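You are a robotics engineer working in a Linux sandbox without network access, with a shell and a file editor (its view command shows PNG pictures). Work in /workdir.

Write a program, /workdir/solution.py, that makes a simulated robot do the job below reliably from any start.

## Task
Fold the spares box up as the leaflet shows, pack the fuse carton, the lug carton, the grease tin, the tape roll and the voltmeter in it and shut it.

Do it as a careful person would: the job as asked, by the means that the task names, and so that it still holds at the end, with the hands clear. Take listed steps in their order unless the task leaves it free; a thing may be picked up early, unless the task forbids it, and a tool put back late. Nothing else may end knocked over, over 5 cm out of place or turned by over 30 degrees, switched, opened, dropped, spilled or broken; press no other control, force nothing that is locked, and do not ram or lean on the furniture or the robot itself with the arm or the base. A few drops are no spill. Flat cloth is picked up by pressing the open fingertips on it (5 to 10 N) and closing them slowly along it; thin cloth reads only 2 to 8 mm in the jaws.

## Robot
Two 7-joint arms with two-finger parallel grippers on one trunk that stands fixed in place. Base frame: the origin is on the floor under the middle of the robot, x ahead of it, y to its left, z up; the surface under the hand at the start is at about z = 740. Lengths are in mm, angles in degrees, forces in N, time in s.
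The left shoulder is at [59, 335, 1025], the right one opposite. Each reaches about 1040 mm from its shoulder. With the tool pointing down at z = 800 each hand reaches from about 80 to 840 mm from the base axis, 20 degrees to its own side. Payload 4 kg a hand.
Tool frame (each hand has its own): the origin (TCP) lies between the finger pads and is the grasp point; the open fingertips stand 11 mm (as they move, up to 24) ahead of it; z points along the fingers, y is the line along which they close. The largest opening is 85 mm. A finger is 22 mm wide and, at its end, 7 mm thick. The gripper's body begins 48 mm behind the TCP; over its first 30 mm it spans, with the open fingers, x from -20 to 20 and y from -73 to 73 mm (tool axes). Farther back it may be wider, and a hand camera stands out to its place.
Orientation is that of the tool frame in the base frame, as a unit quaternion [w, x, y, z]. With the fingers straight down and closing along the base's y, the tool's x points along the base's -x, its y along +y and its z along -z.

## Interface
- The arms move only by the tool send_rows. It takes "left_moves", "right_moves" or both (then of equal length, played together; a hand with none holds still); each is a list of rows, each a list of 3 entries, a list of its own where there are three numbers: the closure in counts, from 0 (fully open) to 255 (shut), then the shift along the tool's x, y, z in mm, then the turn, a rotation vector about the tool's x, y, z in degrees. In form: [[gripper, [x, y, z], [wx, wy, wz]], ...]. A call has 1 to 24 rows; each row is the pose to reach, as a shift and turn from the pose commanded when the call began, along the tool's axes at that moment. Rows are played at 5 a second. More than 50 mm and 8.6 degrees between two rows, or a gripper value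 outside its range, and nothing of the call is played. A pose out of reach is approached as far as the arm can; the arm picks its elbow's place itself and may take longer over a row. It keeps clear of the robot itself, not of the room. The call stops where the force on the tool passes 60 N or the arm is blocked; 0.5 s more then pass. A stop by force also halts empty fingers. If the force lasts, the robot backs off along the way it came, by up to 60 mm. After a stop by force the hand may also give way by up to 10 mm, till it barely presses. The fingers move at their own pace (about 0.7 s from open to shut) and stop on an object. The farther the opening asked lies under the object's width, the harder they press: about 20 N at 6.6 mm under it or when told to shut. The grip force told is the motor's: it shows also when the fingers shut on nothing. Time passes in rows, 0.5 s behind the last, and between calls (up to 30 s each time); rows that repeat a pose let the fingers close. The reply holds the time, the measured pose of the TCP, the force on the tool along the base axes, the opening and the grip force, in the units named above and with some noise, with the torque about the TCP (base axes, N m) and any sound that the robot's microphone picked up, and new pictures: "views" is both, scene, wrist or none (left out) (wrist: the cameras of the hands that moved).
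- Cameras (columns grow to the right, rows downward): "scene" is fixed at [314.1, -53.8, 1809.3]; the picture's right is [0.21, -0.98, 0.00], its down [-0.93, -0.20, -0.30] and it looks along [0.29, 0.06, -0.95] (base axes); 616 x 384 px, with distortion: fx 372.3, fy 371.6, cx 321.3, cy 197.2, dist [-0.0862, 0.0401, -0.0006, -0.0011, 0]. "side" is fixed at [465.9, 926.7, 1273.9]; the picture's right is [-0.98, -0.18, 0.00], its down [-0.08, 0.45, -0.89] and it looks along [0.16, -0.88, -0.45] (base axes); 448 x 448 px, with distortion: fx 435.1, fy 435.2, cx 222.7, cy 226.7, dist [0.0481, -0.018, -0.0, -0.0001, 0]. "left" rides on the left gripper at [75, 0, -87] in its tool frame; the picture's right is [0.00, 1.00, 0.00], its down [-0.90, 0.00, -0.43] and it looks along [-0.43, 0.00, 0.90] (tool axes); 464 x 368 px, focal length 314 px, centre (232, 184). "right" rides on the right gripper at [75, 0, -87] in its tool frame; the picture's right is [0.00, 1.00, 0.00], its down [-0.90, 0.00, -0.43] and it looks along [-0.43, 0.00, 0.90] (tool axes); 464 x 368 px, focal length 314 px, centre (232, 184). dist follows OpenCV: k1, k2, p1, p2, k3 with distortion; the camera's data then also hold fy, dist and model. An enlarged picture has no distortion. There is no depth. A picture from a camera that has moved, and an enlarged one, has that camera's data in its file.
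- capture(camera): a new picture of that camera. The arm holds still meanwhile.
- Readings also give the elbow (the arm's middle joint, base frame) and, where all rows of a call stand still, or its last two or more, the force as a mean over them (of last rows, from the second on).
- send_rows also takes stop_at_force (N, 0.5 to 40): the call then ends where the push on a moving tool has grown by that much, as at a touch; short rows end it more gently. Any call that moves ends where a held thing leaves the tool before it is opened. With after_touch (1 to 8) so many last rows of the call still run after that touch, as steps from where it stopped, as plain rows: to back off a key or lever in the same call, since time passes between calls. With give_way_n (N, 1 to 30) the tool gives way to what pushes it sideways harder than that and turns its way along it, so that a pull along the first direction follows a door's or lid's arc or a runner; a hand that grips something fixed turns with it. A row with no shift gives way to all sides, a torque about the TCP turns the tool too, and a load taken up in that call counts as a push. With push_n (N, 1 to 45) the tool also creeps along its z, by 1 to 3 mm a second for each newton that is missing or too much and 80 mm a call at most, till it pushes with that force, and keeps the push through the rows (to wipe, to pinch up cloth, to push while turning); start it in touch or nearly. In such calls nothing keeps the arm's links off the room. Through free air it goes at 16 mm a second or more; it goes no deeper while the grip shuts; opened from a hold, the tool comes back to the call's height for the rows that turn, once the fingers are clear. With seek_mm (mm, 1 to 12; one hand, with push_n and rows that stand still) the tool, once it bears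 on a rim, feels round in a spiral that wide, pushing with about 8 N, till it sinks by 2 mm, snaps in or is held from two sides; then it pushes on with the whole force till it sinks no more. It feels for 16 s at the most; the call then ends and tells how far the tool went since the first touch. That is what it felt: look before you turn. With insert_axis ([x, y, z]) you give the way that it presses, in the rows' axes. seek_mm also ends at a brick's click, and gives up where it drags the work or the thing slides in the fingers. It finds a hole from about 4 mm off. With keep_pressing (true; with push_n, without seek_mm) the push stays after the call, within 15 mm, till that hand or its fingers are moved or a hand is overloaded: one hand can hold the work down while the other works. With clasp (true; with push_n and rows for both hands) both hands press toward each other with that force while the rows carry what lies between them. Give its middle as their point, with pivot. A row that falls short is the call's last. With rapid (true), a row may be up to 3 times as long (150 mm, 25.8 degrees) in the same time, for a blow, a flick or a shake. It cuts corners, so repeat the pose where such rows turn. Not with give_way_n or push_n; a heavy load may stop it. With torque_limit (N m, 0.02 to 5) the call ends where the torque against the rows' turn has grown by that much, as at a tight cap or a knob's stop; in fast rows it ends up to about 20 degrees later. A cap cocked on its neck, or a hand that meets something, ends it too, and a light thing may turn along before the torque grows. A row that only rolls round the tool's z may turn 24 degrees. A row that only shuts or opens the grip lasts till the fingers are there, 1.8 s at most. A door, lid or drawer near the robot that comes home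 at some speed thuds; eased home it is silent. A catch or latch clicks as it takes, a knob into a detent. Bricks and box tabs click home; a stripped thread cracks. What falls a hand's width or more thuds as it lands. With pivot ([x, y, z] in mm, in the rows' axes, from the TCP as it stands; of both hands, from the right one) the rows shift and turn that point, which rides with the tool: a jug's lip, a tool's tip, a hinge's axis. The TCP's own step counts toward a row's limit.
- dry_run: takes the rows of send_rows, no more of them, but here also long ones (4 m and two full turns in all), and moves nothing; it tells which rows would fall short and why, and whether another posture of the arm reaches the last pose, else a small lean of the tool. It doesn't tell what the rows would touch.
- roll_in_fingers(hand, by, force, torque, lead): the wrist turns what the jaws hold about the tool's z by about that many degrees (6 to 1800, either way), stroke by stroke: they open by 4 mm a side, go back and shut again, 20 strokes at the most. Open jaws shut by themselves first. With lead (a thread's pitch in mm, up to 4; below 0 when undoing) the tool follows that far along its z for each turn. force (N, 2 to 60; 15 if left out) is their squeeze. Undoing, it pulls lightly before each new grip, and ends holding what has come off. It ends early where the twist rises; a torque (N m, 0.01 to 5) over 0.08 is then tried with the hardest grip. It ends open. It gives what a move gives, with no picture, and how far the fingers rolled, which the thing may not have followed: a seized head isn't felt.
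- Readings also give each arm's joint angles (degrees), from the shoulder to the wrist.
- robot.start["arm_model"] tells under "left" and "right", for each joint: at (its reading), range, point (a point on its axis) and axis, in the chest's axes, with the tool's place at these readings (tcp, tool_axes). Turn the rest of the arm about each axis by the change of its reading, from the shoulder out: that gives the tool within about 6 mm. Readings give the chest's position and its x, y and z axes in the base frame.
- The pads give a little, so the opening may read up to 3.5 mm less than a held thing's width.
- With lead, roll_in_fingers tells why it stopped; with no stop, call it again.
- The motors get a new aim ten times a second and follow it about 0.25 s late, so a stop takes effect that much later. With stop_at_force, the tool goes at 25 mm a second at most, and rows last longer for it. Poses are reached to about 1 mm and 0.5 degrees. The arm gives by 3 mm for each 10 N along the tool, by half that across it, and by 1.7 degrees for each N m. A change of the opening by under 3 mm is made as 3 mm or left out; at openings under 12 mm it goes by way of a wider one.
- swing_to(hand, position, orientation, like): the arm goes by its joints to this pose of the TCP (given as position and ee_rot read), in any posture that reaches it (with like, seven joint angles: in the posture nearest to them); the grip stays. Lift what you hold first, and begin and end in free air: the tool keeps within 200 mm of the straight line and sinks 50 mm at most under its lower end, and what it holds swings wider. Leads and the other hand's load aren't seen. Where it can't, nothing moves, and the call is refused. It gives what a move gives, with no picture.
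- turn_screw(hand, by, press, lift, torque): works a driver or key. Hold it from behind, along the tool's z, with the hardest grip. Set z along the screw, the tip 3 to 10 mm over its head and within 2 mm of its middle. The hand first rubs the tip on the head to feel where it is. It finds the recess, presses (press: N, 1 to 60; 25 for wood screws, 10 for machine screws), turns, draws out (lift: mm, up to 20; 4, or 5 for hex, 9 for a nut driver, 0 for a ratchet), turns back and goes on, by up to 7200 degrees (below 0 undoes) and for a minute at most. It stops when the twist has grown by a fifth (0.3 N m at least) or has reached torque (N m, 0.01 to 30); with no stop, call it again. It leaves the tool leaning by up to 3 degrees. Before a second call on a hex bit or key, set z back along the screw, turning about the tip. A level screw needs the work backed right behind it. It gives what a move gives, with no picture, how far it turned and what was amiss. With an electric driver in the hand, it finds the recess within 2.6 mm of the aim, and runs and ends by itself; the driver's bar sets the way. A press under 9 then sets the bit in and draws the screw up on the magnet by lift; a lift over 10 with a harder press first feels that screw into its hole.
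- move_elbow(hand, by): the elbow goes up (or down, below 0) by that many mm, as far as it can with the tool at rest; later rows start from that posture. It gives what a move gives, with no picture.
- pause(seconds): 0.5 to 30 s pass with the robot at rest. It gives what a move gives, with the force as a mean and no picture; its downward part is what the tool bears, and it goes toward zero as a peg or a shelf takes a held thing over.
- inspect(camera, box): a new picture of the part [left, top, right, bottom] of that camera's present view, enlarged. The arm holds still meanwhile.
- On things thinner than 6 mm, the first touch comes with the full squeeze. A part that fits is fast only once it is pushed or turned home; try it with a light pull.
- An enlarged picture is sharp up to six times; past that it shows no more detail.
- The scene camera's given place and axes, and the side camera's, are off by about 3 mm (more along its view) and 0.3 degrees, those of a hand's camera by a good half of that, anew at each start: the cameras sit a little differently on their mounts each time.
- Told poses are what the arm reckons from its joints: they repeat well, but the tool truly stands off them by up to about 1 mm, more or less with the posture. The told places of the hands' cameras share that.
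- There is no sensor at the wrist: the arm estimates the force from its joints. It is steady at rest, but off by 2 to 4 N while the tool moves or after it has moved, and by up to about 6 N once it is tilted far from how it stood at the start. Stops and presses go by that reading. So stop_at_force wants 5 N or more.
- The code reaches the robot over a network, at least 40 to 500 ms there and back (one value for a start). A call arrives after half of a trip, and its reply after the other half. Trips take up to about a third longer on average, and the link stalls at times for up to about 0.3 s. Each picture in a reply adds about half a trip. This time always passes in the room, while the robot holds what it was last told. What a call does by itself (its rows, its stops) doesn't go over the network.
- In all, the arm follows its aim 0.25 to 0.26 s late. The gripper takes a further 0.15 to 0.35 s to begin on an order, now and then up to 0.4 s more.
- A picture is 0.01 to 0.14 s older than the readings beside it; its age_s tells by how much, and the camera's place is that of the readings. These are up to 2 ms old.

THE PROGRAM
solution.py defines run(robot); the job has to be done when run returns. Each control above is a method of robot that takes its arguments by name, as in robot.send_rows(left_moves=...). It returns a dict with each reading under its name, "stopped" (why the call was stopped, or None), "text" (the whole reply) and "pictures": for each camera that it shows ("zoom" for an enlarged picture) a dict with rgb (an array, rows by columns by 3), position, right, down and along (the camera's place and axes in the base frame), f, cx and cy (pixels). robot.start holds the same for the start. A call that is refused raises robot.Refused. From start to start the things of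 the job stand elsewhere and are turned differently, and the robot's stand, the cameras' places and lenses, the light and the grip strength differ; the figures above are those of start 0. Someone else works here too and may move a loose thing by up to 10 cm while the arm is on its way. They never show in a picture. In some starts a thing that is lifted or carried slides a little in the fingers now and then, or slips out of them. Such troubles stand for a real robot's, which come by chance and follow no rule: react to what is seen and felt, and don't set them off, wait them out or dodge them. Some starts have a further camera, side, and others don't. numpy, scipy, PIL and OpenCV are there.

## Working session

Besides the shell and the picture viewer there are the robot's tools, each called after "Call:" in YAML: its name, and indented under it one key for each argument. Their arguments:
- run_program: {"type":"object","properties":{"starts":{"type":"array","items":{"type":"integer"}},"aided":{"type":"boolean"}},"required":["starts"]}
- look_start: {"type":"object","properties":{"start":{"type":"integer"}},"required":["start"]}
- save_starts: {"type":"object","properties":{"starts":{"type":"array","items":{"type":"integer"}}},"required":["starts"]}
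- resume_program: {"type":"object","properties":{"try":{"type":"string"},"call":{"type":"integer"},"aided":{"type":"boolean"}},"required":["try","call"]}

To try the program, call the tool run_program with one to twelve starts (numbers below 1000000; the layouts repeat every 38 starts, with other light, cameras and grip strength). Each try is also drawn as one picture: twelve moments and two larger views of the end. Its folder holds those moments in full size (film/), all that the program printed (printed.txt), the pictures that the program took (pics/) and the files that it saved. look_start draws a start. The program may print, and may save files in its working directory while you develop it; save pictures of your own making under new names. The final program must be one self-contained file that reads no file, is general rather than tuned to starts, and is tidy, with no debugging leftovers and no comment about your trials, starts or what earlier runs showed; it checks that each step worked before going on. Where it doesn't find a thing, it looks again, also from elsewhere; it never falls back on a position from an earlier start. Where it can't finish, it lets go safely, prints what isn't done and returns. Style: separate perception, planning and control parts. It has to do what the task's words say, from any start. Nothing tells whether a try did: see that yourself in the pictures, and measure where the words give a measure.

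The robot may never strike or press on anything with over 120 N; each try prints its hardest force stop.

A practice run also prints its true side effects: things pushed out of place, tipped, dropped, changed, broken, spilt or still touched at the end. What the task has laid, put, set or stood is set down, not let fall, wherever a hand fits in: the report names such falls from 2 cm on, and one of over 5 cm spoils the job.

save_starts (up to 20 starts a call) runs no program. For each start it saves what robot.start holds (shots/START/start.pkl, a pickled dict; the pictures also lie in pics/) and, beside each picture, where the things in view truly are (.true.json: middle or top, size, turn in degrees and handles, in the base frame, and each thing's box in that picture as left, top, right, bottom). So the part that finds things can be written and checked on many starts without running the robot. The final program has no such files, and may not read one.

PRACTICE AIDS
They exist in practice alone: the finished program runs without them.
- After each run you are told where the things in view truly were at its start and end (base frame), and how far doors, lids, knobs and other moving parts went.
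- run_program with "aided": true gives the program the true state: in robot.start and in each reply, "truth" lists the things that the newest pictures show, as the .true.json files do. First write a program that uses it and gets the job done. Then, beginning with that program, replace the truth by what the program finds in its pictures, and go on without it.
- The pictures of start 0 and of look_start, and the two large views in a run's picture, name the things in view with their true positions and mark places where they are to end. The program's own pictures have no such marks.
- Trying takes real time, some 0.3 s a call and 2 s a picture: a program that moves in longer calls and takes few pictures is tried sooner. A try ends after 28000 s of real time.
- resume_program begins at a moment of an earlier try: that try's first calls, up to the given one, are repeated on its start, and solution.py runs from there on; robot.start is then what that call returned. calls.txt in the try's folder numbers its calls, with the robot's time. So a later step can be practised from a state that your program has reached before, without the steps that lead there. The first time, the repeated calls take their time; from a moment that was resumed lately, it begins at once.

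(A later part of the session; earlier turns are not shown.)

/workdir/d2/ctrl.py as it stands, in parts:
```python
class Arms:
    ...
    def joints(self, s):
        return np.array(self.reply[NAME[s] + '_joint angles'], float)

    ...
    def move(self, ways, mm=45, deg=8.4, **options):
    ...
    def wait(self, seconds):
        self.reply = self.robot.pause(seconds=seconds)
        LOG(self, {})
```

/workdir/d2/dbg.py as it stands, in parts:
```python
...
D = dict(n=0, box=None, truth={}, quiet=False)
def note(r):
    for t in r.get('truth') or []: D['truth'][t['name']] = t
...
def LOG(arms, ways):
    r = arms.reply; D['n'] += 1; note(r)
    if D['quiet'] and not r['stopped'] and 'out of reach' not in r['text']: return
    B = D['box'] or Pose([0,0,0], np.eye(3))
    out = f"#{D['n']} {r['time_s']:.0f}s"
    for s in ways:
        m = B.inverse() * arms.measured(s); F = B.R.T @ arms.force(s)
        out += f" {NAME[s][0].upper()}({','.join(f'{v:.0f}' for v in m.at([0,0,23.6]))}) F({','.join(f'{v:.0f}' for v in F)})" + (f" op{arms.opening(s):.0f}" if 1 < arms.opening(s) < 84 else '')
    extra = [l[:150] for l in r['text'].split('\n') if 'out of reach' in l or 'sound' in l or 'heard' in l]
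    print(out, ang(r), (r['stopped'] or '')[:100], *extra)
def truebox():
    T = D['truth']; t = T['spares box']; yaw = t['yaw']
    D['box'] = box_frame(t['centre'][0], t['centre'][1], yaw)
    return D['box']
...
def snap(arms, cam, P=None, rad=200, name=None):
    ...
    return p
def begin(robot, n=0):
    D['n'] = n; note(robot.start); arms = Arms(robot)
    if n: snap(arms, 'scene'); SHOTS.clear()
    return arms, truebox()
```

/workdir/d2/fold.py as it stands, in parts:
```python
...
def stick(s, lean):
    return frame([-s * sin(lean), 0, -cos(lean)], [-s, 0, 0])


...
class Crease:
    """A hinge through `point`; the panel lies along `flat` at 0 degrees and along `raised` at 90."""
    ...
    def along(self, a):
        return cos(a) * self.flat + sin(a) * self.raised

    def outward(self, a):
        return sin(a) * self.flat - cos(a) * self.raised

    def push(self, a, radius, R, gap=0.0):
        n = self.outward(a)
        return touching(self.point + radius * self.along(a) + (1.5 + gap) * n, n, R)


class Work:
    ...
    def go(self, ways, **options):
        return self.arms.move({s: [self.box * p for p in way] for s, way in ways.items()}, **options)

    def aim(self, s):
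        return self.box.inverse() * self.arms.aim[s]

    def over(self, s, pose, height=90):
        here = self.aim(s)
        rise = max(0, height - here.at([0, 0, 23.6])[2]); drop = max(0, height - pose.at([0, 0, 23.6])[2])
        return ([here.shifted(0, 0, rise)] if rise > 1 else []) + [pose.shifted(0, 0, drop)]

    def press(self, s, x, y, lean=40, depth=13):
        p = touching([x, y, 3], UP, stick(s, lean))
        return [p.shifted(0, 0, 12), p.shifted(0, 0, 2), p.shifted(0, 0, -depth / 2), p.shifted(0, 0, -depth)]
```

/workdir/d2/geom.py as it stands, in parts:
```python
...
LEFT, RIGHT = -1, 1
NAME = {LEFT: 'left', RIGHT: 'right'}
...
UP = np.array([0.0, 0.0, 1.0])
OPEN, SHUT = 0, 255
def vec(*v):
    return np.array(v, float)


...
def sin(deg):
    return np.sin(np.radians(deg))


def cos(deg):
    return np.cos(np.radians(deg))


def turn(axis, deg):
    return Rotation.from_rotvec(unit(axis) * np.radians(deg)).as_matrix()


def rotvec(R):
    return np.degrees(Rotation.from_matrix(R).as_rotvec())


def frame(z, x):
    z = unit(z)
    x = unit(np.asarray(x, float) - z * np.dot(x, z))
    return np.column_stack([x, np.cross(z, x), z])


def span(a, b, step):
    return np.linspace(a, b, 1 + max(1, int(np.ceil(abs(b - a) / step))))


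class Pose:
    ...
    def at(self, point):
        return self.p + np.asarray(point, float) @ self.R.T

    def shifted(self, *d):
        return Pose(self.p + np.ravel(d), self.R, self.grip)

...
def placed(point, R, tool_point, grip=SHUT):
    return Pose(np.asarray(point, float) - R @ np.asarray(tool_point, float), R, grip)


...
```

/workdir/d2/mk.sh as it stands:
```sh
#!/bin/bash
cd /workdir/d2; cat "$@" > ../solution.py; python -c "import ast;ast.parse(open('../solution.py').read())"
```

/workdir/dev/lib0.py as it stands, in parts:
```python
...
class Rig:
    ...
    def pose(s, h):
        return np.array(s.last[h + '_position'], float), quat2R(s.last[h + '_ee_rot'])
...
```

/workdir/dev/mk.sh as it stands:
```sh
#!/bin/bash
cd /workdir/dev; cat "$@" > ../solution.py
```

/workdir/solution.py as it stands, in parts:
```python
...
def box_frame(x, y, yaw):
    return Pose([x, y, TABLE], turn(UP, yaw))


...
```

View /workdir/tmp/m0.png

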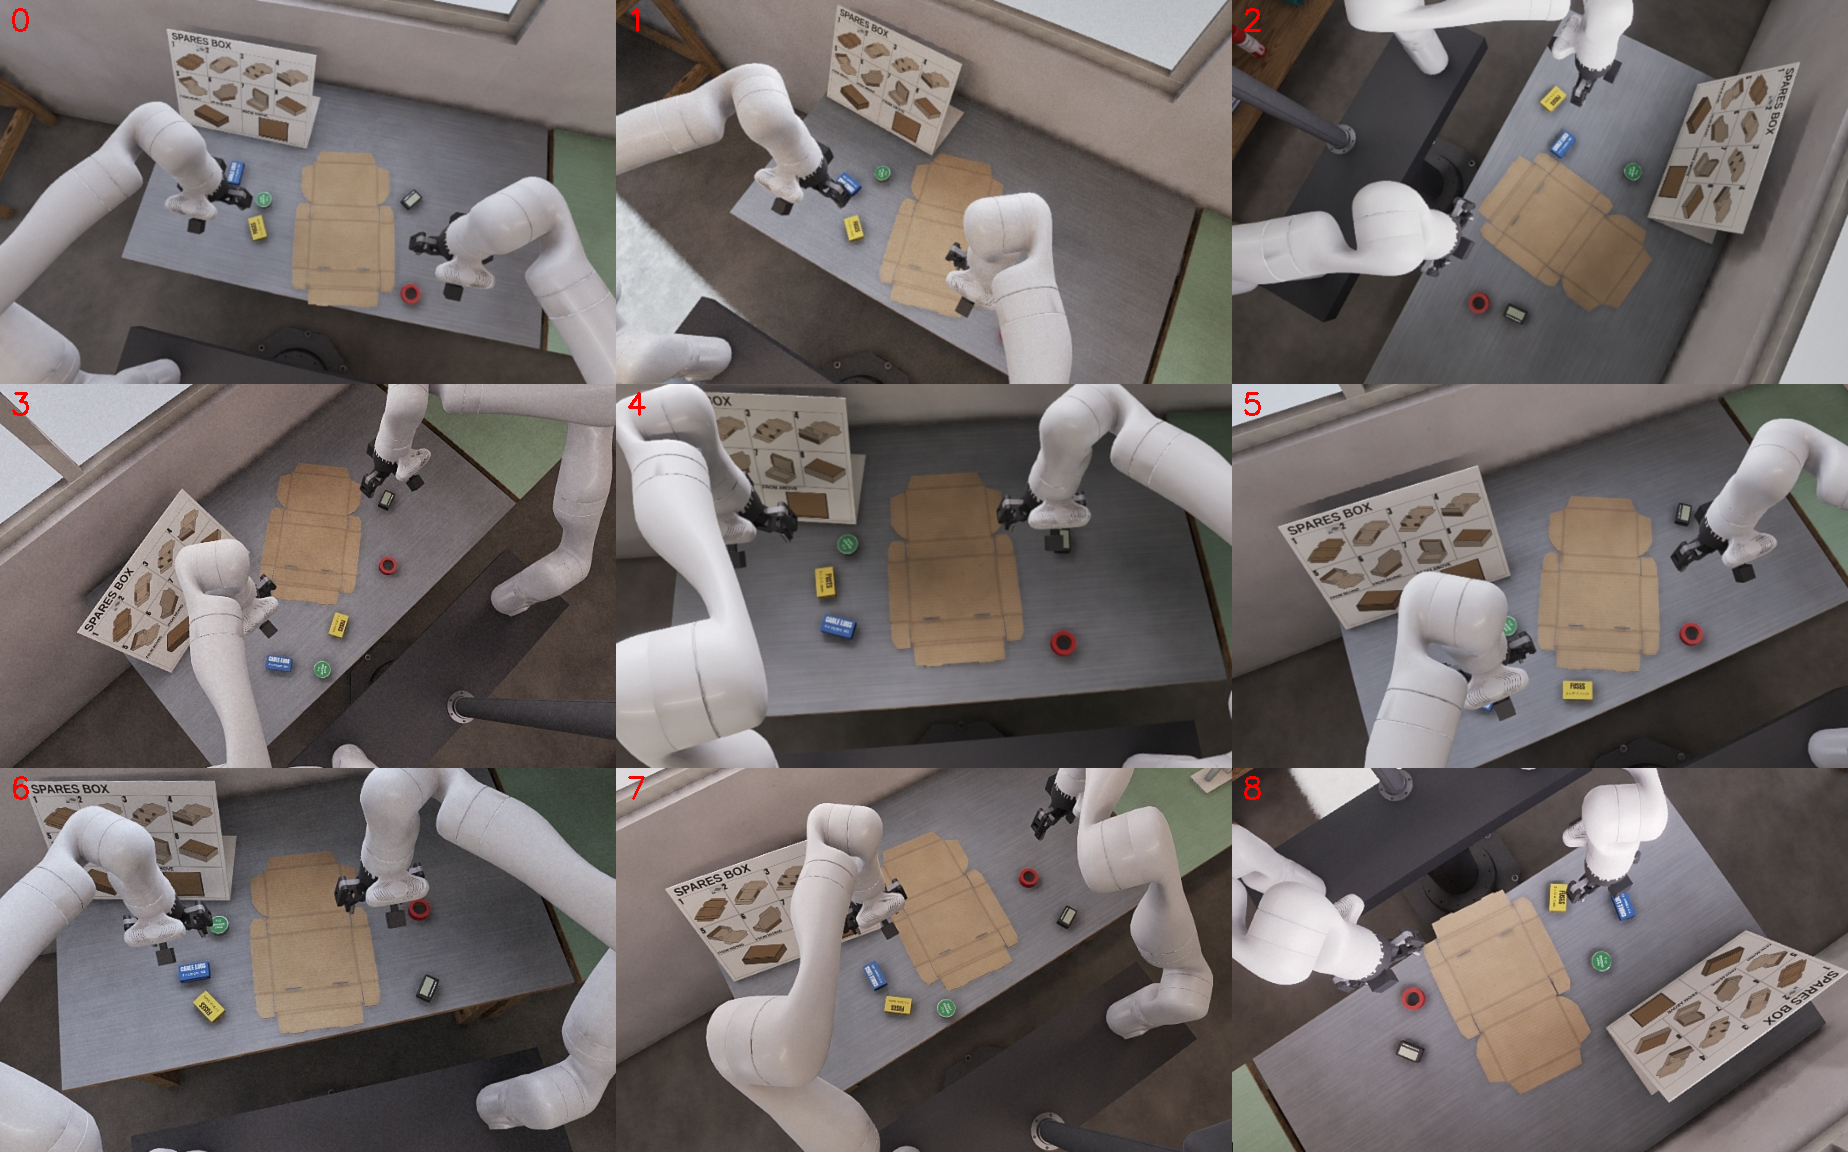

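```bash
cd /workdir; cat tmp/rect.py
```

```text
import sys; sys.path.insert(0,'dev')
from lib0 import *
s=1/4.5
xs=np.arange(1100,100,-1/s); ys=np.arange(700,-700,-1/s)
Y,X=np.meshgrid(ys,xs); P=np.stack([X,Y,X*0+740],-1)
out=[]
for i in range(38):
    c=pickle.load(open(f'shots/{i}/start.pkl','rb'))['pictures']['scene']
    uv=project(c,P.reshape(-1,3)).reshape(X.shape+(2,)).astype('f4')-0.5
    im=cv2.remap(c['rgb'],uv[...,0],uv[...,1],cv2.INTER_LINEAR)[:,:,::-1].copy()
    for x in (300,500,700,900): cv2.line(im,(0,int((1100-x)*s)),(im.shape[1],int((1100-x)*s)),(0,255,255),1)
    cv2.line(im,(int(700*s),0),(int(700*s),im.shape[0]),(0,255,255),1)
    cv2.putText(im,str(i),(5,20),0,0.7,(0,0,255),2); out.append(im)
while len(out)%6: out.append(out[0]*0)
cv2.imwrite('tmp/a.png',np.vstack([np.hstack(out[r:r+6]) for r in range(0,len(out),6)]))
```

```bash
cd /workdir/d2 && cat >> fold.py <<'EOF'

def scoop(s, lean):
    """Open hand leaning to its own side; returns the turn and the lower finger's inner corner."""
    return frame([-s * sin(lean), 0, -cos(lean)], [0, 1, 0]), vec(0, s * 42.5, 11)

EOF
cat > e1.py <<'EOF'
def setup(arms):
    ways = {}
    for s in NAME:
        a = arms.aim[s]; j7 = arms.joints(s)[6]
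        want = s * 90.0
        total = want if j7 > 0 else want - s * 360
        ways[s] = [Pose(a.p, a.R @ turn(UP, total * k), SHUT) for k in (0.33, 0.66, 1)]
    arms.move(ways)

def rolled(W, s, R, grip, height=80):
    here = W.aim(s); here = here.shifted(0, 0, max(0, height - here.at([0, 0, 23.6])[2]))
    mid = frame(here.R[:, 2], R[:, 0])
    return [here, Pose(here.p, mid, grip)]

def fold_side(W, s, top=150):
    arms = W.arms
    R, t = scoop(s, 35)
    side = Crease([s * 101.5, 0, 1.5], [s, 0, 0], UP)
    hold = W.press(-s, s * 10, 0, 45)
    W.go({s: rolled(W, s, R, OPEN) + [placed([s * 160, 0, 60], R, t, OPEN), placed([s * 158, 0, 4], R, t, OPEN)], -s: rolled(W, -s, hold[0].R, SHUT) + W.over(-s, hold[0], 80) + hold})
    arc = lambda a, r=34: placed(side.point + r * side.along(a) + 1.5 * side.outward(a), R, t, OPEN)
    W.go({s: [placed([s * 146, 0, 4], R, t, OPEN), placed([s * 137, 0, 4], R, t, OPEN)] + [arc(a) for a in span(15, top, 8)]})
    arms.wait(4)
    snap(arms, 'scene', [0, 0, 40], 250)
    W.go({s: [arc(a) for a in span(top - 10, 80, 12)] + [arc(80).shifted(s * 20, 0, 5)]})

def run(robot):
    arms, B = begin(robot); W = Work(arms, B)
    setup(arms)
    hold = W.press(LEFT, -101, 0, 45)
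    R = stick(RIGHT, 0); t = [11, 0, 23.6]
    W.go({LEFT: W.over(LEFT, hold[0]) + hold, RIGHT: W.over(RIGHT, placed([158, 30, 0], R, t)) + [placed([158, 30, 8], R, t)]})
    L = 248.8 - 7
    arc = lambda a, L=L: placed([-101.5 + L * cos(a), 30, L * sin(a)], R, t)
    W.go({RIGHT: [placed([152, 30, 0], R, t), arc(0), arc(0)]}, mm=4)
    W.go({RIGHT: [arc(a) for a in [.5, 1, 1.5, 2, 3, 4] + list(span(5.5, 42, 2.2))]})
    arms.wait(1.5)
    W.go({RIGHT: [arc(a) for a in span(40, 0.5, 3)] + [arc(0.5, L + 25)]})
    fold_side(W, LEFT)
EOF
./mk.sh geom.py ctrl.py dbg.py fold.py e1.py
```

```text
(no output)
```

Call:
run_program:
  starts: [4]
  aided: true

```text
start 4: the program ran to its end; ended at 39 s after 12 calls; force stops 0; side effects: spares is still touched; picture: runs/016_start4/film.png
truly, at the start (base frame, mm): spares box middle [493.0, 21.0, 741.0], turned -90.0 degrees; fuse carton middle [525.0, 308.0, 749.0], turned -176.0 degrees; spares box inside top [495.0, 21.0, 743.0], turned -90.0 degrees; lug carton middle [421.0, 280.0, 750.0], turned -108.0 degrees; grease tin middle [612.0, 256.0, 749.0], turned -145.0 degrees; tape roll middle [348.0, -203.0, 749.0], turned 59.0 degrees; voltmeter middle [588.0, -239.0, 750.0], turned 173.0 degrees; spares box right side middle [493.0, -103.0, 741.0], turned to 0.0 degrees (shut 90.0, open 0.0); spares box right back ear middle [589.0, -103.0, 741.0], turned to 0.0 degrees (shut 90.0, open 0.0); spares box right front ear middle [394.0, -102.0, 741.0], turned to -0.0 degrees (shut 90.0, open 0.0); spares box back wall middle [590.0, 21.0, 741.0], turned to -0.0 degrees (shut 90.0, open 0.0); spares box right lid wing middle [684.0, -93.0, 741.0], turned to 0.0 degrees (shut 90.0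, open 0.0); spares box front wall middle [397.0, 22.0, 741.0], turned to -0.0 degrees (shut 90.0, open 0.0); spares box lid middle [682.0, 21.0, 741.0], turned to 0.0 degrees (shut 90.0, open 0.0); spares box wall top middle [371.0, 22.0, 741.0], turned to -0.0 degrees (shut 90.0, open 0.0); spares box inner wall middle [345.0, 22.0, 741.0], turned to 0.0 degrees (shut 90.0, open 0.0)
truly, at the end (base frame, mm): spares box middle [495.0, 22.0, 741.0], turned -90.0 degrees; fuse carton middle [525.0, 308.0, 749.0], turned -176.0 degrees; spares box inside top [497.0, 22.0, 743.0], turned -90.0 degrees; lug carton middle [421.0, 280.0, 750.0], turned -108.0 degrees; grease tin middle [612.0, 256.0, 749.0], turned -145.0 degrees; tape roll middle [348.0, -203.0, 749.0], turned 59.0 degrees; voltmeter middle [588.0, -239.0, 750.0], turned 173.0 degrees; spares box left side middle [495.0, 126.0, 764.0], turned to 82.0 degrees (shut 90.0, open 0.0); spares box front wall middle [399.0, 22.0, 742.0], turned to 0.4 degrees (shut 90.0, open 0.0); spares box back wall middle [592.0, 22.0, 741.0], turned to 0.1 degrees (shut 90.0, open 0.0); spares box left front ear middle [396.0, 127.0, 764.0], turned to -0.9 degrees (shut 90.0, open 0.0); spares box left back ear middle [591.0, 127.0, 764.0], turned to -0.9 degrees (shut 90.0, open 0.0); spares box wall top middle [373.0, 21.0, 742.0], turned to -0.0 degrees (shut 90.0, open 0.0); spares box right side middle [496.0, -102.0, 742.0], turned to 1.0 degrees (shut 90.0, open 0.0); spares box inner wall middle [347.0, 21.0, 742.0], turned to -0.0 degrees (shut 90.0, open 0.0); spares box right front ear middle [396.0, -102.0, 742.0], turned to -0.0 degrees (shut 90.0, open 0.0)
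truly, parts that move: spares box right side turns from 90 (shut) to 0 (open) degrees: 0 at the start, 0 to 9.8 on the way, 1 at the end; spares box right back ear turns from 90 (shut) to 0 (open) degrees: 0 at the start, 0 to 0 on the way, 0 at the end; spares box right front ear turns from 90 (shut) to 0 (open) degrees: -0 at the start, -0 to -0 on the way, -0 at the end; spares box back wall turns from 90 (shut) to 0 (open) degrees: -0 at the start, -0 to 11.6 on the way, 0.1 at the end; spares box right lid wing turns from 90 (shut) to 0 (open) degrees: 0 at the start, 0 to 0 on the way, 0 at the end; spares box front wall turns from 90 (shut) to 0 (open) degrees: -0 at the start, -0 to 4 on the way, 0.4 at the end; spares box lid turns from 90 (shut) to 0 (open) degrees: 0 at the start, 0 to 0 on the way, 0 at the end; spares box wall top turns from 90 (shut) to 0 (open) degrees: -0 at the start, -0 to -0 on the way, -0 at the end
#1 5s L(-338,22,274) F(-2,3,-3) R(142,37,218) F(1,-1,0)  B493,21,741/-90/0 
#2 8s L(-92,-1,10) F(-4,-2,22) R(169,30,9) F(0,-1,1)  B494,21,741/-90/0 
#3 10s R(157,29,0) F(8,-2,3)  B494,21,741/-90/0 
#4 16s R(95,30,164) F(9,-5,5) ls=40 rs=10 fw=4 bw=12 B494,45,806/-90/40 
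#5 18s ls=40 rs=10 fw=4 bw=12 B494,45,806/-90/40 
#6 22s R(176,30,3) F(-0,-0,-1) ls=19 B495,21,741/-90/0 
#7 26s L(-116,-1,18) F(-2,0,0) R(-19,-0,10) F(5,-5,23) ls=19 B495,22,741/-90/0 
#8 31s L(-34,0,38) F(-10,-2,8) ls=139 lfe=-7 lbe=-7 B495,22,741/-90/0 
#9 36s ls=141 lfe=-14 lbe=-14 B495,22,741/-90/0 
#12 38s L(-86,-1,54) F(-1,3,-3) ls=82 B495,22,741/-90/0
```

```bash
cd /workdir/d2 && cat > steps.py <<'EOF'
def setup(arms):
    ways = {}
    for s in NAME:
        a = arms.aim[s]; j7 = arms.joints(s)[6]
        want = s * 90.0
        total = want if j7 > 0 else want - s * 360
        ways[s] = [Pose(a.p, a.R @ turn(UP, total * k), SHUT) for k in (0.33, 0.66, 1)]
    arms.move(ways)

def approach(W, s, pose, height=80):
    """Up, roll, across and to a place above the pose."""
    here = W.aim(s); here = here.shifted(0, 0, max(0, height - here.at([0, 0, 23.6])[2]))
    there = pose.shifted(0, 0, max(0, height - pose.at([0, 0, 23.6])[2]))
    roll = rotvec(here.R.T @ pose.R)[2]
    way = [here]
    if abs(roll) > 25:
        way.append(Pose(here.p, here.R @ turn(UP, roll), pose.grip))
    return way + [there]

def tilt_one(W):
    hold = W.press(LEFT, -101, 0, 45)
    R = stick(RIGHT, 0); t = [11, 0, 23.6]
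    W.go({LEFT: approach(W, LEFT, hold[0]) + hold, RIGHT: approach(W, RIGHT, placed([158, 30, 0], R, t)) + [placed([158, 30, 8], R, t)]})
    L = 248.8 - 7
    arc = lambda a, L=L: placed([-101.5 + L * cos(a), 30, L * sin(a) - 0.5], R, t)
    W.go({RIGHT: [placed([152, 30, 0], R, t), arc(0), arc(0)]}, mm=4)
    W.go({RIGHT: [arc(a) for a in [.5, 1, 1.5, 2, 3, 4] + list(span(5.5, 42, 2.2))]})
    W.go({RIGHT: [arc(42)] * 5 + [arc(a) for a in span(40, 0.5, 3)] + [arc(0.5, L + 25)]})

def tilt_two(W, s=LEFT):
    R, t = scoop(s, 35)
    hold = W.press(-s, -s * 101, 0, 45)
    W.go({s: approach(W, s, placed([s * 160, 0, 4], R, t, OPEN)) + [placed([s * 158, 0, 4], R, t, OPEN)], -s: approach(W, -s, hold[0]) + hold})
    crease = Crease([-s * 101.5, 0, 1.5], [s, 0, 0], UP)
    arc = lambda a: placed(crease.point + 228 * crease.along(a) + [0, 0, 2.5], R, t, OPEN)
    W.go({s: [placed([s * 144, 0, 4], R, t, OPEN), placed([s * 135, 0, 4], R, t, OPEN)] + [arc(a) for a in span(3, 45, 3)] + [arc(45)] * 6})
    W.go({s: [arc(a) for a in span(42, 3, 4)] + [placed([s * 137, 0, 4], R, t, OPEN)]})

def fold_side(W, s, top=152):
    arms = W.arms
    R, t = scoop(s, 35)
    side = Crease([s * 101.5, 0, 1.5], [s, 0, 0], UP)
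    hold = W.press(-s, s * 10, 0, 45)
    ways = {-s: approach(W, -s, hold[0]) + hold}
    way = []
    if np.linalg.norm(W.aim(s).p - placed([s * 137, 0, 4], R, t).p) > 3:
        ways[s] = approach(W, s, placed([s * 160, 0, 4], R, t, OPEN)) + [placed([s * 158, 0, 4], R, t, OPEN)]
        way = [placed([s * 146, 0, 4], R, t, OPEN), placed([s * 137, 0, 4], R, t, OPEN)]
    W.go(ways)
    arc = lambda a, r=34: placed(side.point + r * side.along(a) + 1.5 * side.outward(a), R, t, OPEN)
    W.go({s: way + [arc(a) for a in span(15, top, 8)]})
    arms.wait(4)
    W.go({s: [arc(a) for a in span(top - 10, 80, 12)] + [arc(80).shifted(s * 20, 0, 5)]})

def fold_ears(W, s, top=155, side=85):
    R, _ = scoop(s, 0)
    hold = W.press(-s, -s * 15, 0, 45)
    for e in (-1, 1):
        ear = Crease([s * (101.5 + 15 / np.tan(np.radians(side))), e * 70.6, 16], [0, e, 0], [-s, 0, 0])
        r = 44 if e < 0 else 40
        first = ear.push(0, r, R, 14)
        ways = {s: approach(W, s, first) + [first]}
        if e < 0: ways[-s] = approach(W, -s, hold[0]) + hold
        W.go(ways)
        W.go({s: [ear.push(a, r, R) for a in span(0, top, 10)]})
        W.arms.wait(4)
        W.go({s: [ear.push(a, r, R) for a in span(top - 15, 80, 15)] + [ear.push(80, r, R, 6)]})

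EOF
cat > e1.py <<'EOF'
def run(robot):
    arms, B = begin(robot, 6); W = Work(arms, B)
    tilt_two(W)
    W.box = truebox()
    fold_side(W, LEFT)
    W.box = truebox()
    fold_side(W, RIGHT)
    W.box = truebox()
    fold_ears(W, RIGHT)
    W.box = truebox()
    fold_ears(W, LEFT)
    W.go({s: [W.aim(s).shifted(s * 60, 0, 120)] for s in NAME})
    snap(arms, 'scene', [0, 0, 40], 250); snap(arms, 'side', [0, 0, 40], 250); snap(arms, 'right')
EOF
./mk.sh geom.py ctrl.py dbg.py fold.py steps.py e1.py
```

```text
(no output)
```

Call:
resume_program:
  try: "016_start4"
  call: 6
  aided: true

```text
start 4: the program ran to its end; ended at 124 s after 33 calls; force stops 1, the hardest at 60 N; side effects: none; picture: runs/017_start4/film.png
truly, at the start (base frame, mm): spares box middle [493.0, 21.0, 741.0], turned -90.0 degrees; fuse carton middle [525.0, 308.0, 749.0], turned -176.0 degrees; spares box inside top [495.0, 21.0, 743.0], turned -90.0 degrees; lug carton middle [421.0, 280.0, 750.0], turned -108.0 degrees; grease tin middle [612.0, 256.0, 749.0], turned -145.0 degrees; tape roll middle [348.0, -203.0, 749.0], turned 59.0 degrees; voltmeter middle [588.0, -239.0, 750.0], turned 173.0 degrees; spares box right side middle [493.0, -103.0, 741.0], turned to 0.0 degrees (shut 90.0, open 0.0); spares box right back ear middle [589.0, -103.0, 741.0], turned to 0.0 degrees (shut 90.0, open 0.0); spares box right front ear middle [394.0, -102.0, 741.0], turned to -0.0 degrees (shut 90.0, open 0.0); spares box back wall middle [590.0, 21.0, 741.0], turned to -0.0 degrees (shut 90.0, open 0.0); spares box right lid wing middle [684.0, -93.0, 741.0], turned to 0.0 degrees (shut 90.0, open 0.0); spares box front wall middle [397.0, 22.0, 741.0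], turned to -0.0 degrees (shut 90.0, open 0.0); spares box lid middle [682.0, 21.0, 741.0], turned to 0.0 degrees (shut 90.0, open 0.0); spares box wall top middle [371.0, 22.0, 741.0], turned to -0.0 degrees (shut 90.0, open 0.0); spares box inner wall middle [345.0, 22.0, 741.0], turned to 0.0 degrees (shut 90.0, open 0.0)
truly, at the end (base frame, mm): spares box middle [546.0, -46.0, 741.0], turned -86.0 degrees; fuse carton middle [525.0, 308.0, 749.0], turned -176.0 degrees; spares box inside top [548.0, -46.0, 743.0], turned -86.0 degrees; lug carton middle [421.0, 280.0, 750.0], turned -108.0 degrees; grease tin middle [612.0, 256.0, 749.0], turned -145.0 degrees; tape roll middle [348.0, -203.0, 749.0], turned 59.0 degrees; spares box right front ear middle [479.0, -128.0, 769.0], turned to 85.8 degrees (shut 90.0, open 0.0); spares box front wall middle [450.0, -52.0, 742.0], turned to 0.0 degrees (shut 90.0, open 0.0); spares box right side middle [553.0, -152.0, 764.0], turned to 78.5 degrees (shut 90.0, open 0.0); spares box left back ear middle [635.0, 68.0, 763.0], turned to -11.5 degrees (shut 90.0, open 0.0); spares box wall top middle [424.0, -54.0, 742.0], turned to 0.1 degrees (shut 90.0, open 0.0); spares box left side middle [540.0, 57.0, 764.0], turned to 84.4 degrees (shut 90.0, open 0.0); spares box right back ear middle [624.0, -123.0, 769.0], turned to 84.8 degrees (shut 90.0, open 0.0); spares box inner wall middle [399.0, -55.0, 742.0], turned to 0.3 degrees (shut 90.0, open 0.0); spares box left front ear middle [441.0, 49.0, 764.0], turned to 5.6 degrees (shut 90.0, open 0.0); spares box back wall middle [643.0, -40.0, 741.0], turned to -0.0 degrees (shut 90.0, open 0.0)
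truly, parts that move: spares box right side turns from 90 (shut) to 0 (open) degrees: 0 at the start, 0 to 142.1 on the way, 78.5 at the end; spares box right back ear turns from 90 (shut) to 0 (open) degrees: 0 at the start, -16.6 to 148 on the way, 84.8 at the end; spares box right front ear turns from 90 (shut) to 0 (open) degrees: -0 at the start, -16.7 to 149.2 on the way, 85.8 at the end; spares box back wall turns from 90 (shut) to 0 (open) degrees: -0 at the start, -0 to 12.4 on the way, -0 at the end; spares box right lid wing turns from 90 (shut) to 0 (open) degrees: 0 at the start, 0 to 1.4 on the way, 1.4 at the end; spares box front wall turns from 90 (shut) to 0 (open) degrees: -0 at the start, -0 to 4 on the way, 0 at the end; spares box lid turns from 90 (shut) to 0 (open) degrees: 0 at the start, -0.1 to 0 on the way, -0.1 at the end; spares box wall top turns from 90 (shut) to 0 (open) degrees: -0 at the start, -0 to 0.2 on the way, 0.1 at the end
#8 26s L(-119,1,9) F(-4,-0,7) R(94,-0,10) F(5,-6,26) ls=19 B495,21,742/-90/0 
#9 31s L(-17,0,167) F(-5,-0,-1) rs=41 ls=27 bw=12 fw=3 B495,-4,809/-90/41 
#10 34s L(-93,-1,7) F(1,3,4) rs=17 ls=20 B495,22,742/-90/1 
#11 37s R(-18,0,10) F(8,-5,26) ls=22 rs=17 B495,21,741/-90/0 
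#12 42s L(-41,1,25) F(-19,-3,10) ls=142 lbe=-14 lfe=-14 rs=17 B496,21,741/-90/0 
#13 47s ls=147 lbe=-28 lfe=-28 rs=17 B496,21,741/-90/0 
#14 49s L(-86,-0,42) F(-0,1,-1) ls=84 lbe=-12 lfe=-12 rs=17 B496,21,741/-90/0 
#15 54s L(20,0,10) F(-11,-8,47) R(116,1,19) F(0,-1,1) rs=17 ls=84 lbe=-12 lfe=-12 B496,20,741/-90/0 
#16 59s R(36,1,36) F(9,-3,9) rs=139 ls=84 rbe=-8 rfe=-8 lbe=-12 lfe=-12 B496,20,741/-90/0 
#17 64s rs=142 ls=84 rbe=-17 rfe=-17 lbe=-12 lfe=-12 B497,20,741/-90/0 
#18 66s R(87,0,54) F(-0,1,1) rs=82 ls=84 rbe=-4 rfe=-4 lbe=-12 lfe=-12 B497,20,741/-90/0 
#19 69s R(132,-114,10) F(1,-1,2) L(-6,1,10) F(-11,-8,49) rfe=-4 ls=84 rs=82 lbe=-12 lfe=-12 B496,20,741/-90/0 
#20 73s R(70,-42,11) F(-1,-2,1) rfe=149 rs=78 ls=84 lbe=-12 lfe=-12 B497,20,741/-90/0 
#21 78s rfe=149 rs=77 ls=84 lbe=-12 lfe=-12 B497,20,741/-90/0 
#22 80s R(70,-97,12) F(2,-0,0) rfe=86 ls=84 rs=76 lbe=-12 lfe=-12 B497,20,741/-90/0 
#23 82s R(132,112,11) F(0,0,2) rbe=-4 ls=84 rs=76 rfe=86 lbe=-12 B497,20,741/-90/0 
#24 86s R(72,47,11) F(-1,-1,0) rbe=148 rs=79 ls=84 rfe=86 lbe=-12 lfe=-12 B497,20,741/-90/0 
#25 91s rbe=148 rs=78 ls=84 rfe=86 lbe=-12 lfe=-12 B497,19,741/-90/0 
#26 93s R(74,97,12) F(-0,-1,1) rbe=85 ls=84 rs=78 rfe=86 lbe=-12 B497,19,741/-90/0 
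#27 97s L(-132,-113,3) F(-4,5,6) R(7,2,10) F(6,-5,27) lfe=-6 rs=78 rfe=86 rbe=85 ls=75 B499,16,741/-90/0 
#28 100s L(-91,-114,1) F(-1,2,2) lfe=5 rfe=86 rs=78 rbe=85 ls=93 B516,5,742/-85/0 stopped in row 9 (right hand): the force on the tool passed its limit at 60 N (the readings are from
#29 104s lfe=5 rfe=86 rs=78 rbe=85 ls=93 B516,5,741/-85/0 
#30 107s L(-70,-98,12) F(-1,4,0) lfe=6 ls=84 rfe=86 rs=78 rbe=85 B551,-28,741/-85/0 
#31 109s L(-132,111,10) F(-2,2,2) lbe=-12 ls=84 lfe=6 rfe=86 rs=78 B551,-28,741/-85/0 
#32 113s L(-72,45,9) F(-1,1,0) ls=84 lfe=6 lbe=-12 rfe=86 rs=78 B546,-45,741/-86/0 
#33 118s ls=84 lfe=6 lbe=-12 rfe=86 rs=78 B546,-44,741/-86/0 
#34 120s L(-74,96,11) F(-1,2,-0) lbe=-12 ls=84 lfe=6 rfe=86 B546,-46,741/-86/0 
#35 122s L(-135,97,131) F(-2,4,1) R(71,5,130) F(1,-2,0) rfe=86 rs=78 lbe=-12 ls=84 rbe=85 lfe=6 B546,-46,741/-86/0
```

```bash
cd /workdir/d2 && python - <<'EOF'
s=open('dbg.py').read()
s=s.replace("    r = arms.reply; D['n'] += 1; note(r)\n","    r = arms.reply; D['n'] += 1; note(r)\n    D.setdefault('aims', {})[round(r['time_s'], 1)] = {s: (a.p.tolist(), a.R.tolist(), a.grip) for s, a in arms.aim.items()}; pickle.dump(D['aims'], open('aims.pkl', 'wb'))\n")
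s=s.replace("    if n: snap(","    if n:\n        for s, a in AIMS.items(): arms.aim[s] = Pose(a[0], np.array(a[1]), a[2])\n        snap(")
s=s.replace("def begin(robot, n=0):\n","def begin(robot):\n    n = RESUME\n")
open('dbg.py','w').write(s)
EOF
cat > mk.py <<'EOF'
import sys, pickle, ast, glob, os
args = sys.argv[1:]; head = 'RESUME = 0\n'
if args[0][0].isdigit():
    d = glob.glob(f'/workdir/runs/{int(args[0]):03d}_*')[0]; call = int(args[1]); args = args[2:]
    t = [float(l.split()[1]) for l in open(d + '/calls.txt') if l.split()[0] == str(call)][0]
    aims = pickle.load(open(d + '/aims.pkl', 'rb')); k = max(k for k in aims if k <= t + 0.35)
    head = f'RESUME = {call}\nAIMS = {aims[k]!r}\n'; print(os.path.basename(d), call, t, k)
src = head + ''.join(open('/workdir/d2/' + a + '.py').read() for a in args)
ast.parse(src); open('/workdir/solution.py', 'w').write(src)
EOF
python - <<'EOF'
s=open('/workdir/d2/fold.py').read()
s=s[:s.index('def scoop')]
s+='''
def counts(w):
    return SHUT if w <= 0 else int(round((85 - w) * 2.72))


def tip_z(w):
    return 24 - (57 - np.sqrt(57 ** 2 - (w / 2 - 6.4) ** 2))


def scoop(s, lean, w=40):
    """Part-open hand leaning to its own side; returns the turn, the lower finger's inner corner and the grip."""
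    return frame([-s * sin(lean), 0, -cos(lean)], [0, 1, 0]), vec(0, s * w / 2, tip_z(w)), counts(w)

'''
open('/workdir/d2/fold.py','w').write(s)
s=open('/workdir/d2/steps.py').read()
s=s[:s.index('def tilt_two')]
s+='''
def tilt_two(W, s=LEFT):
    H = scoop(s, 35)
    hold = W.press(-s, -s * 101, 0, 45)
    W.go({s: approach(W, s, placed([s * 160, 0, 4], *H)) + [placed([s * 158, 0, 4], *H)], -s: approach(W, -s, hold[0]) + hold})
    crease = Crease([-s * 101.5, 0, 1.5], [s, 0, 0], UP)
    arc = lambda a: placed(crease.point + 230 * crease.along(a) + [0, 0, 2.5], *H)
    W.go({s: [placed([s * 144, 0, 4], *H), placed([s * 135, 0, 4], *H)] + [arc(a) for a in span(3, 45, 4)] + [arc(45)] * 6})
    W.go({s: [arc(a) for a in span(42, 3, 4)] + [placed([s * 137, 0, 4], *H)]})

def fold_side(W, s, top=160):
    arms = W.arms
    H = scoop(s, 35)
    side = Crease([s * 101.5, 0, 1.5], [s, 0, 0], UP)
    hold = W.press(-s, 0, 0, 45)
    ways = {-s: approach(W, -s, hold[0]) + hold}
    way = []
    if np.linalg.norm(W.aim(s).p - placed([s * 137, 0, 4], *H).p) > 3:
        ways[s] = approach(W, s, placed([s * 160, 0, 4], *H)) + [placed([s * 158, 0, 4], *H)]
        way = [placed([s * 146, 0, 4], *H), placed([s * 137, 0, 4], *H)]
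    W.go(ways)
    arc = lambda a, r=35: placed(side.point + r * side.along(a) + 1.5 * side.outward(a), *scoop(s, np.interp(a, [125, 160], [35, 22])))
    W.go({s: way + [arc(a) for a in span(15, top, 10)]})
    arms.wait(4)
    W.go({s: [arc(a) for a in span(top - 12, 80, 14)] + [arc(80).shifted(s * 20, 0, 5)]})

def fold_ears(W, s, top=158, side=87):
    R = scoop(s, 0)[0]
    hold = W.press(-s, -s * 5, 0, 40)
    for e in (-1, 1):
        ear = Crease([s * (101.5 + 15 / np.tan(np.radians(side))), e * 70.6, 14], [0, e, 0], [-s, 0, 0])
        r = 44 if e < 0 else 40
        first = ear.push(-25, r, R, 10)
        ways = {s: approach(W, s, first) + [first]}
        if e < 0: ways[-s] = approach(W, -s, hold[0]) + hold
        W.go(ways)
        W.go({s: [ear.push(a, r, R) for a in span(-20, top, 14)]})
        W.arms.wait(4)
        W.go({s: [ear.push(a, r, R) for a in span(top - 15, 80, 20)] + [ear.push(80, r, R, 6)]})

def front_scoop(lean, w, finger=-1):
    """Hand leaning toward the robot, camera to the left; finger -1 is the outer one."""
    R = frame([0, sin(lean), -cos(lean)], [-1, 0, 0])
    sign = np.sign(R[1, 1])
    return R, vec(0, sign * finger * w / 2, tip_z(w)), counts(w)

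def start_front(W):
    arms = W.arms
    R = stick(LEFT, 25)
    at = lambda z, g: placed([-68, -70.7, z], R, [0, 0, 14], g)
    H = front_scoop(35, 40)
    X = 25
    W.go({LEFT: approach(W, LEFT, at(36, counts(45))) + [at(60, counts(45)), at(36, counts(45))],
          RIGHT: approach(W, RIGHT, placed([X, -195, 6], *H)) + [placed([X, -195, 6], *H)]})
    W.go({LEFT: [at(36, SHUT)]})
    W.go({LEFT: [at(z, SHUT) for z in (40, 48, 56, 62)]})
    front = Crease([X, -74, 1.5], [0, -1, 0], UP)
    arc = lambda a, r=78: placed(front.point + r * front.along(a) + 1.5 * front.outward(a), *H)
    W.go({RIGHT: [placed([X, -175, 6], *H), arc(5)]})
    snap(arms, 'side', [0, -80, 40], 150)
    W.go({LEFT: [at(z, SHUT) for z in (52, 42, 34, 28, 23)]})
    W.go({RIGHT: [arc(a) for a in span(9, 36, 5)]})
    snap(arms, 'side', [0, -80, 40], 150)
    W.go({RIGHT: [arc(a) for a in span(30, 8, 6)]})
    W.go({LEFT: [at(30, SHUT), at(36, SHUT), at(36, counts(40))]})

EOF=0
'''
open('/workdir/d2/steps.py','w').write(s)
EOF
cat > e1.py <<'EOF'
def run(robot):
    arms, B = begin(robot); W = Work(arms, B)
    arms.aim[LEFT] = box_frame(493, 21, -90) * W.press(LEFT, -101, 0, 45)[-1]
    tilt_two(W)
    W.box = truebox()
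    fold_side(W, LEFT)
    W.box = truebox()
    fold_side(W, RIGHT)
    W.box = truebox()
    fold_ears(W, RIGHT)
    W.box = truebox()
    fold_ears(W, LEFT)
    W.box = truebox()
    start_front(W)
EOF
python - <<'EOF'
src='RESUME = 6\nAIMS = {}\n'+''.join(open('/workdir/d2/'+a+'.py').read() for a in 'geom ctrl dbg fold steps e1'.split())
open('/workdir/solution.py','w').write(src)
EOF
```

```text
(no output)
```

Call:
resume_program:
  try: "016_start4"
  call: 6
  aided: true

```text
start 4: the program ran to its end; ended at 138 s after 39 calls; force stops 0; side effects: none; picture: runs/018_start4/film.png
truly, at the start (base frame, mm): spares box middle [493.0, 21.0, 741.0], turned -90.0 degrees; fuse carton middle [525.0, 308.0, 749.0], turned -176.0 degrees; spares box inside top [495.0, 21.0, 743.0], turned -90.0 degrees; lug carton middle [421.0, 280.0, 750.0], turned -108.0 degrees; grease tin middle [612.0, 256.0, 749.0], turned -145.0 degrees; tape roll middle [348.0, -203.0, 749.0], turned 59.0 degrees; voltmeter middle [588.0, -239.0, 750.0], turned 173.0 degrees; spares box right side middle [493.0, -103.0, 741.0], turned to 0.0 degrees (shut 90.0, open 0.0); spares box right back ear middle [589.0, -103.0, 741.0], turned to 0.0 degrees (shut 90.0, open 0.0); spares box right front ear middle [394.0, -102.0, 741.0], turned to -0.0 degrees (shut 90.0, open 0.0); spares box back wall middle [590.0, 21.0, 741.0], turned to -0.0 degrees (shut 90.0, open 0.0); spares box right lid wing middle [684.0, -93.0, 741.0], turned to 0.0 degrees (shut 90.0, open 0.0); spares box front wall middle [397.0, 22.0, 741.0], turned to -0.0 degrees (shut 90.0, open 0.0); spares box lid middle [682.0, 21.0, 741.0], turned to 0.0 degrees (shut 90.0, open 0.0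); spares box wall top middle [371.0, 22.0, 741.0], turned to -0.0 degrees (shut 90.0, open 0.0); spares box inner wall middle [345.0, 22.0, 741.0], turned to 0.0 degrees (shut 90.0, open 0.0)
truly, at the end (base frame, mm): spares box middle [508.0, 33.0, 742.0], turned -83.0 degrees; fuse carton middle [525.0, 308.0, 749.0], turned -176.0 degrees; spares box inside top [510.0, 33.0, 743.0], turned -83.0 degrees; lug carton middle [421.0, 280.0, 750.0], turned -108.0 degrees; grease tin middle [612.0, 256.0, 749.0], turned -145.0 degrees; tape roll middle [348.0, -203.0, 749.0], turned 59.0 degrees; voltmeter middle [588.0, -239.0, 750.0], turned 173.0 degrees; spares box left front ear middle [425.0, 100.0, 768.0], turned to 82.9 degrees (shut 90.0, open 0.0); spares box inner wall middle [361.0, 15.0, 743.0], turned to 0.6 degrees (shut 90.0, open 0.0); spares box wall top middle [387.0, 18.0, 742.0], turned to 0.4 degrees (shut 90.0, open 0.0); spares box front wall middle [412.0, 21.0, 742.0], turned to 0.5 degrees (shut 90.0, open 0.0); spares box left side middle [495.0, 137.0, 764.0], turned to 82.4 degrees (shut 90.0, open 0.0); spares box right front ear middle [446.0, -53.0, 769.0], turned to 87.0 degrees (shut 90.0, open 0.0); spares box left back ear middle [570.0, 121.0, 767.0], turned to 87.0 degrees (shut 90.0, open 0.0); spares box right side middle [521.0, -72.0, 764.0], turned to 78.6 degrees (shut 90.0, open 0.0); spares box back wall middle [604.0, 45.0, 742.0], turned to -0.0 degrees (shut 90.0, open 0.0)
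truly, parts that move: spares box right side turns from 90 (shut) to 0 (open) degrees: 0 at the start, 0 to 147.2 on the way, 78.6 at the end; spares box right back ear turns from 90 (shut) to 0 (open) degrees: 0 at the start, -29.7 to 152.7 on the way, 89 at the end; spares box right front ear turns from 90 (shut) to 0 (open) degrees: -0 at the start, -29.8 to 151.3 on the way, 87 at the end; spares box back wall turns from 90 (shut) to 0 (open) degrees: -0 at the start, -0 to 12.4 on the way, -0 at the end; spares box right lid wing turns from 90 (shut) to 0 (open) degrees: 0 at the start, 0 to 1.4 on the way, 1.4 at the end; spares box front wall turns from 90 (shut) to 0 (open) degrees: -0 at the start, -0 to 15.4 on the way, 0.5 at the end; spares box lid turns from 90 (shut) to 0 (open) degrees: 0 at the start, -0.1 to 0 on the way, -0.1 at the end; spares box wall top turns from 90 (shut) to 0 (open) degrees: -0 at the start, -0 to 8.7 on the way, 0.4 at the end
0) F(-4,-6,23) R(141,-0,15) F(2,-0,0) op44 rs=16 ls=84 lbe=-12 lfe=-12 B495,21,741/-90/0 
#16 56s R(53,-1,29) F(12,-6,13) op45 rs=143 ls=84 rbe=-16 rfe=-16 lbe=-12 lfe=-12 B495,21,741/-90/0 
#17 61s rs=147 ls=84 rbe=-30 rfe=-30 lbe=-12 lfe=-12 B495,21,741/-90/0 
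#18 63s R(113,-0,52) F(-1,-2,0) op44 rs=85 ls=84 rbe=-13 rfe=-13 lbe=-12 lfe=-12 B495,21,741/-90/0 
#19 66s R(145,-95,8) F(1,-2,1) L(4,0,10) F(-7,-5,24) rfe=-13 ls=84 rs=85 lbe=-12 lfe=-12 B495,21,741/-90/0 
#20 69s R(71,-42,8) F(-2,-1,0) rfe=151 rs=81 ls=84 lbe=-12 lfe=-12 B496,21,741/-90/0 
#21 74s rfe=151 rs=80 ls=84 lbe=-12 lfe=-12 B496,20,741/-90/0 
#22 76s R(69,-98,10) F(-1,-1,1) rfe=87 ls=84 rs=79 lbe=-12 lfe=-12 B496,20,741/-90/0 
#23 79s R(143,91,9) F(-1,-1,1) rbe=-13 ls=84 rs=79 rfe=87 lbe=-12 B496,20,741/-90/0 
#24 83s R(74,46,8) F(-1,-1,1) rbe=153 rs=81 ls=84 rfe=87 lbe=-12 lfe=-12 B496,20,741/-90/0 
#25 88s rbe=152 rs=81 ls=84 rfe=87 lbe=-12 lfe=-12 B496,20,741/-90/0 
#26 90s R(73,97,11) F(-0,-2,0) rbe=89 ls=84 rs=79 rfe=87 B496,20,741/-90/0 
#27 95s L(-144,-95,9) F(-1,2,0) R(-4,1,9) F(7,-5,27) lfe=-12 rs=79 rfe=87 rbe=89 ls=84 B496,20,741/-90/0 
#28 98s L(-71,-42,9) F(0,3,1) lfe=151 ls=81 rs=79 rfe=87 rbe=89 B496,20,741/-90/0 
#29 103s lfe=150 ls=80 rs=79 rfe=87 rbe=89 B496,21,741/-90/0 
#30 105s L(-70,-98,11) F(-2,1,-2) lfe=87 rs=79 rfe=87 rbe=89 ls=79 B496,21,741/-90/0 
#31 107s L(-142,91,9) F(-0,5,-1) lbe=-12 rs=79 ls=79 rfe=87 rbe=89 lfe=87 B496,21,741/-90/0 
#32 111s L(-73,44,9) F(-2,4,0) lbe=151 ls=80 rs=79 rfe=87 rbe=89 lfe=87 B496,21,741/-90/0 
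#33 116s lbe=151 ls=79 rs=79 rfe=87 rbe=89 lfe=87 B496,21,741/-90/0 
#34 118s L(-73,96,10) F(-1,1,2) lbe=87 rs=79 rfe=87 rbe=89 ls=77 lfe=87 B496,21,741/-90/0 
#35 124s L(-64,-71,27) F(-2,2,-1) op49 R(25,-178,15) F(0,-1,-0) op45 lfe=87 ls=77 rfe=87 lbe=87 rs=79 B496,21,741/-90/0 
#36 126s L(-64,-71,27) F(-3,2,-1) op3 lfe=90 ls=77 rfe=87 lbe=87 rs=79 B496,21,742/-90/0 
#37 128s L(-64,-71,54) F(-1,1,-3) op3 lfe=90 ls=70 rfe=87 lbe=87 rs=79 B496,21,756/-90/7 
#38 129s R(25,-134,17) F(-0,-2,1) op45 lfe=86 ls=72 rfe=87 lbe=87 rs=79 B502,26,757/-86/6 
#41 131s L(-61,-71,23) F(2,1,18) op3 lfe=85 wt=2 fw=4 ls=84 rfe=87 lbe=87 rs=79 B505,27,744/-85/1 
#42 134s R(25,-121,55) F(-0,-3,-2) op45 lfe=82 iw=7 wt=9 fw=15 ls=90 rfe=87 lbe=87 rs=79 bw=2 B511,33,754/-82/7 
#44 136s R(25,-134,21) F(0,-1,1) op45 lfe=82 fw=2 ls=84 rfe=87 lbe=87 rs=79 B511,32,742/-82/0 
#45 138s L(-64,-71,27) F(-0,2,-1) op45 lfe=83 ls=82 rfe=87 lbe=87 rs=79 B508,33,742/-83/0
```

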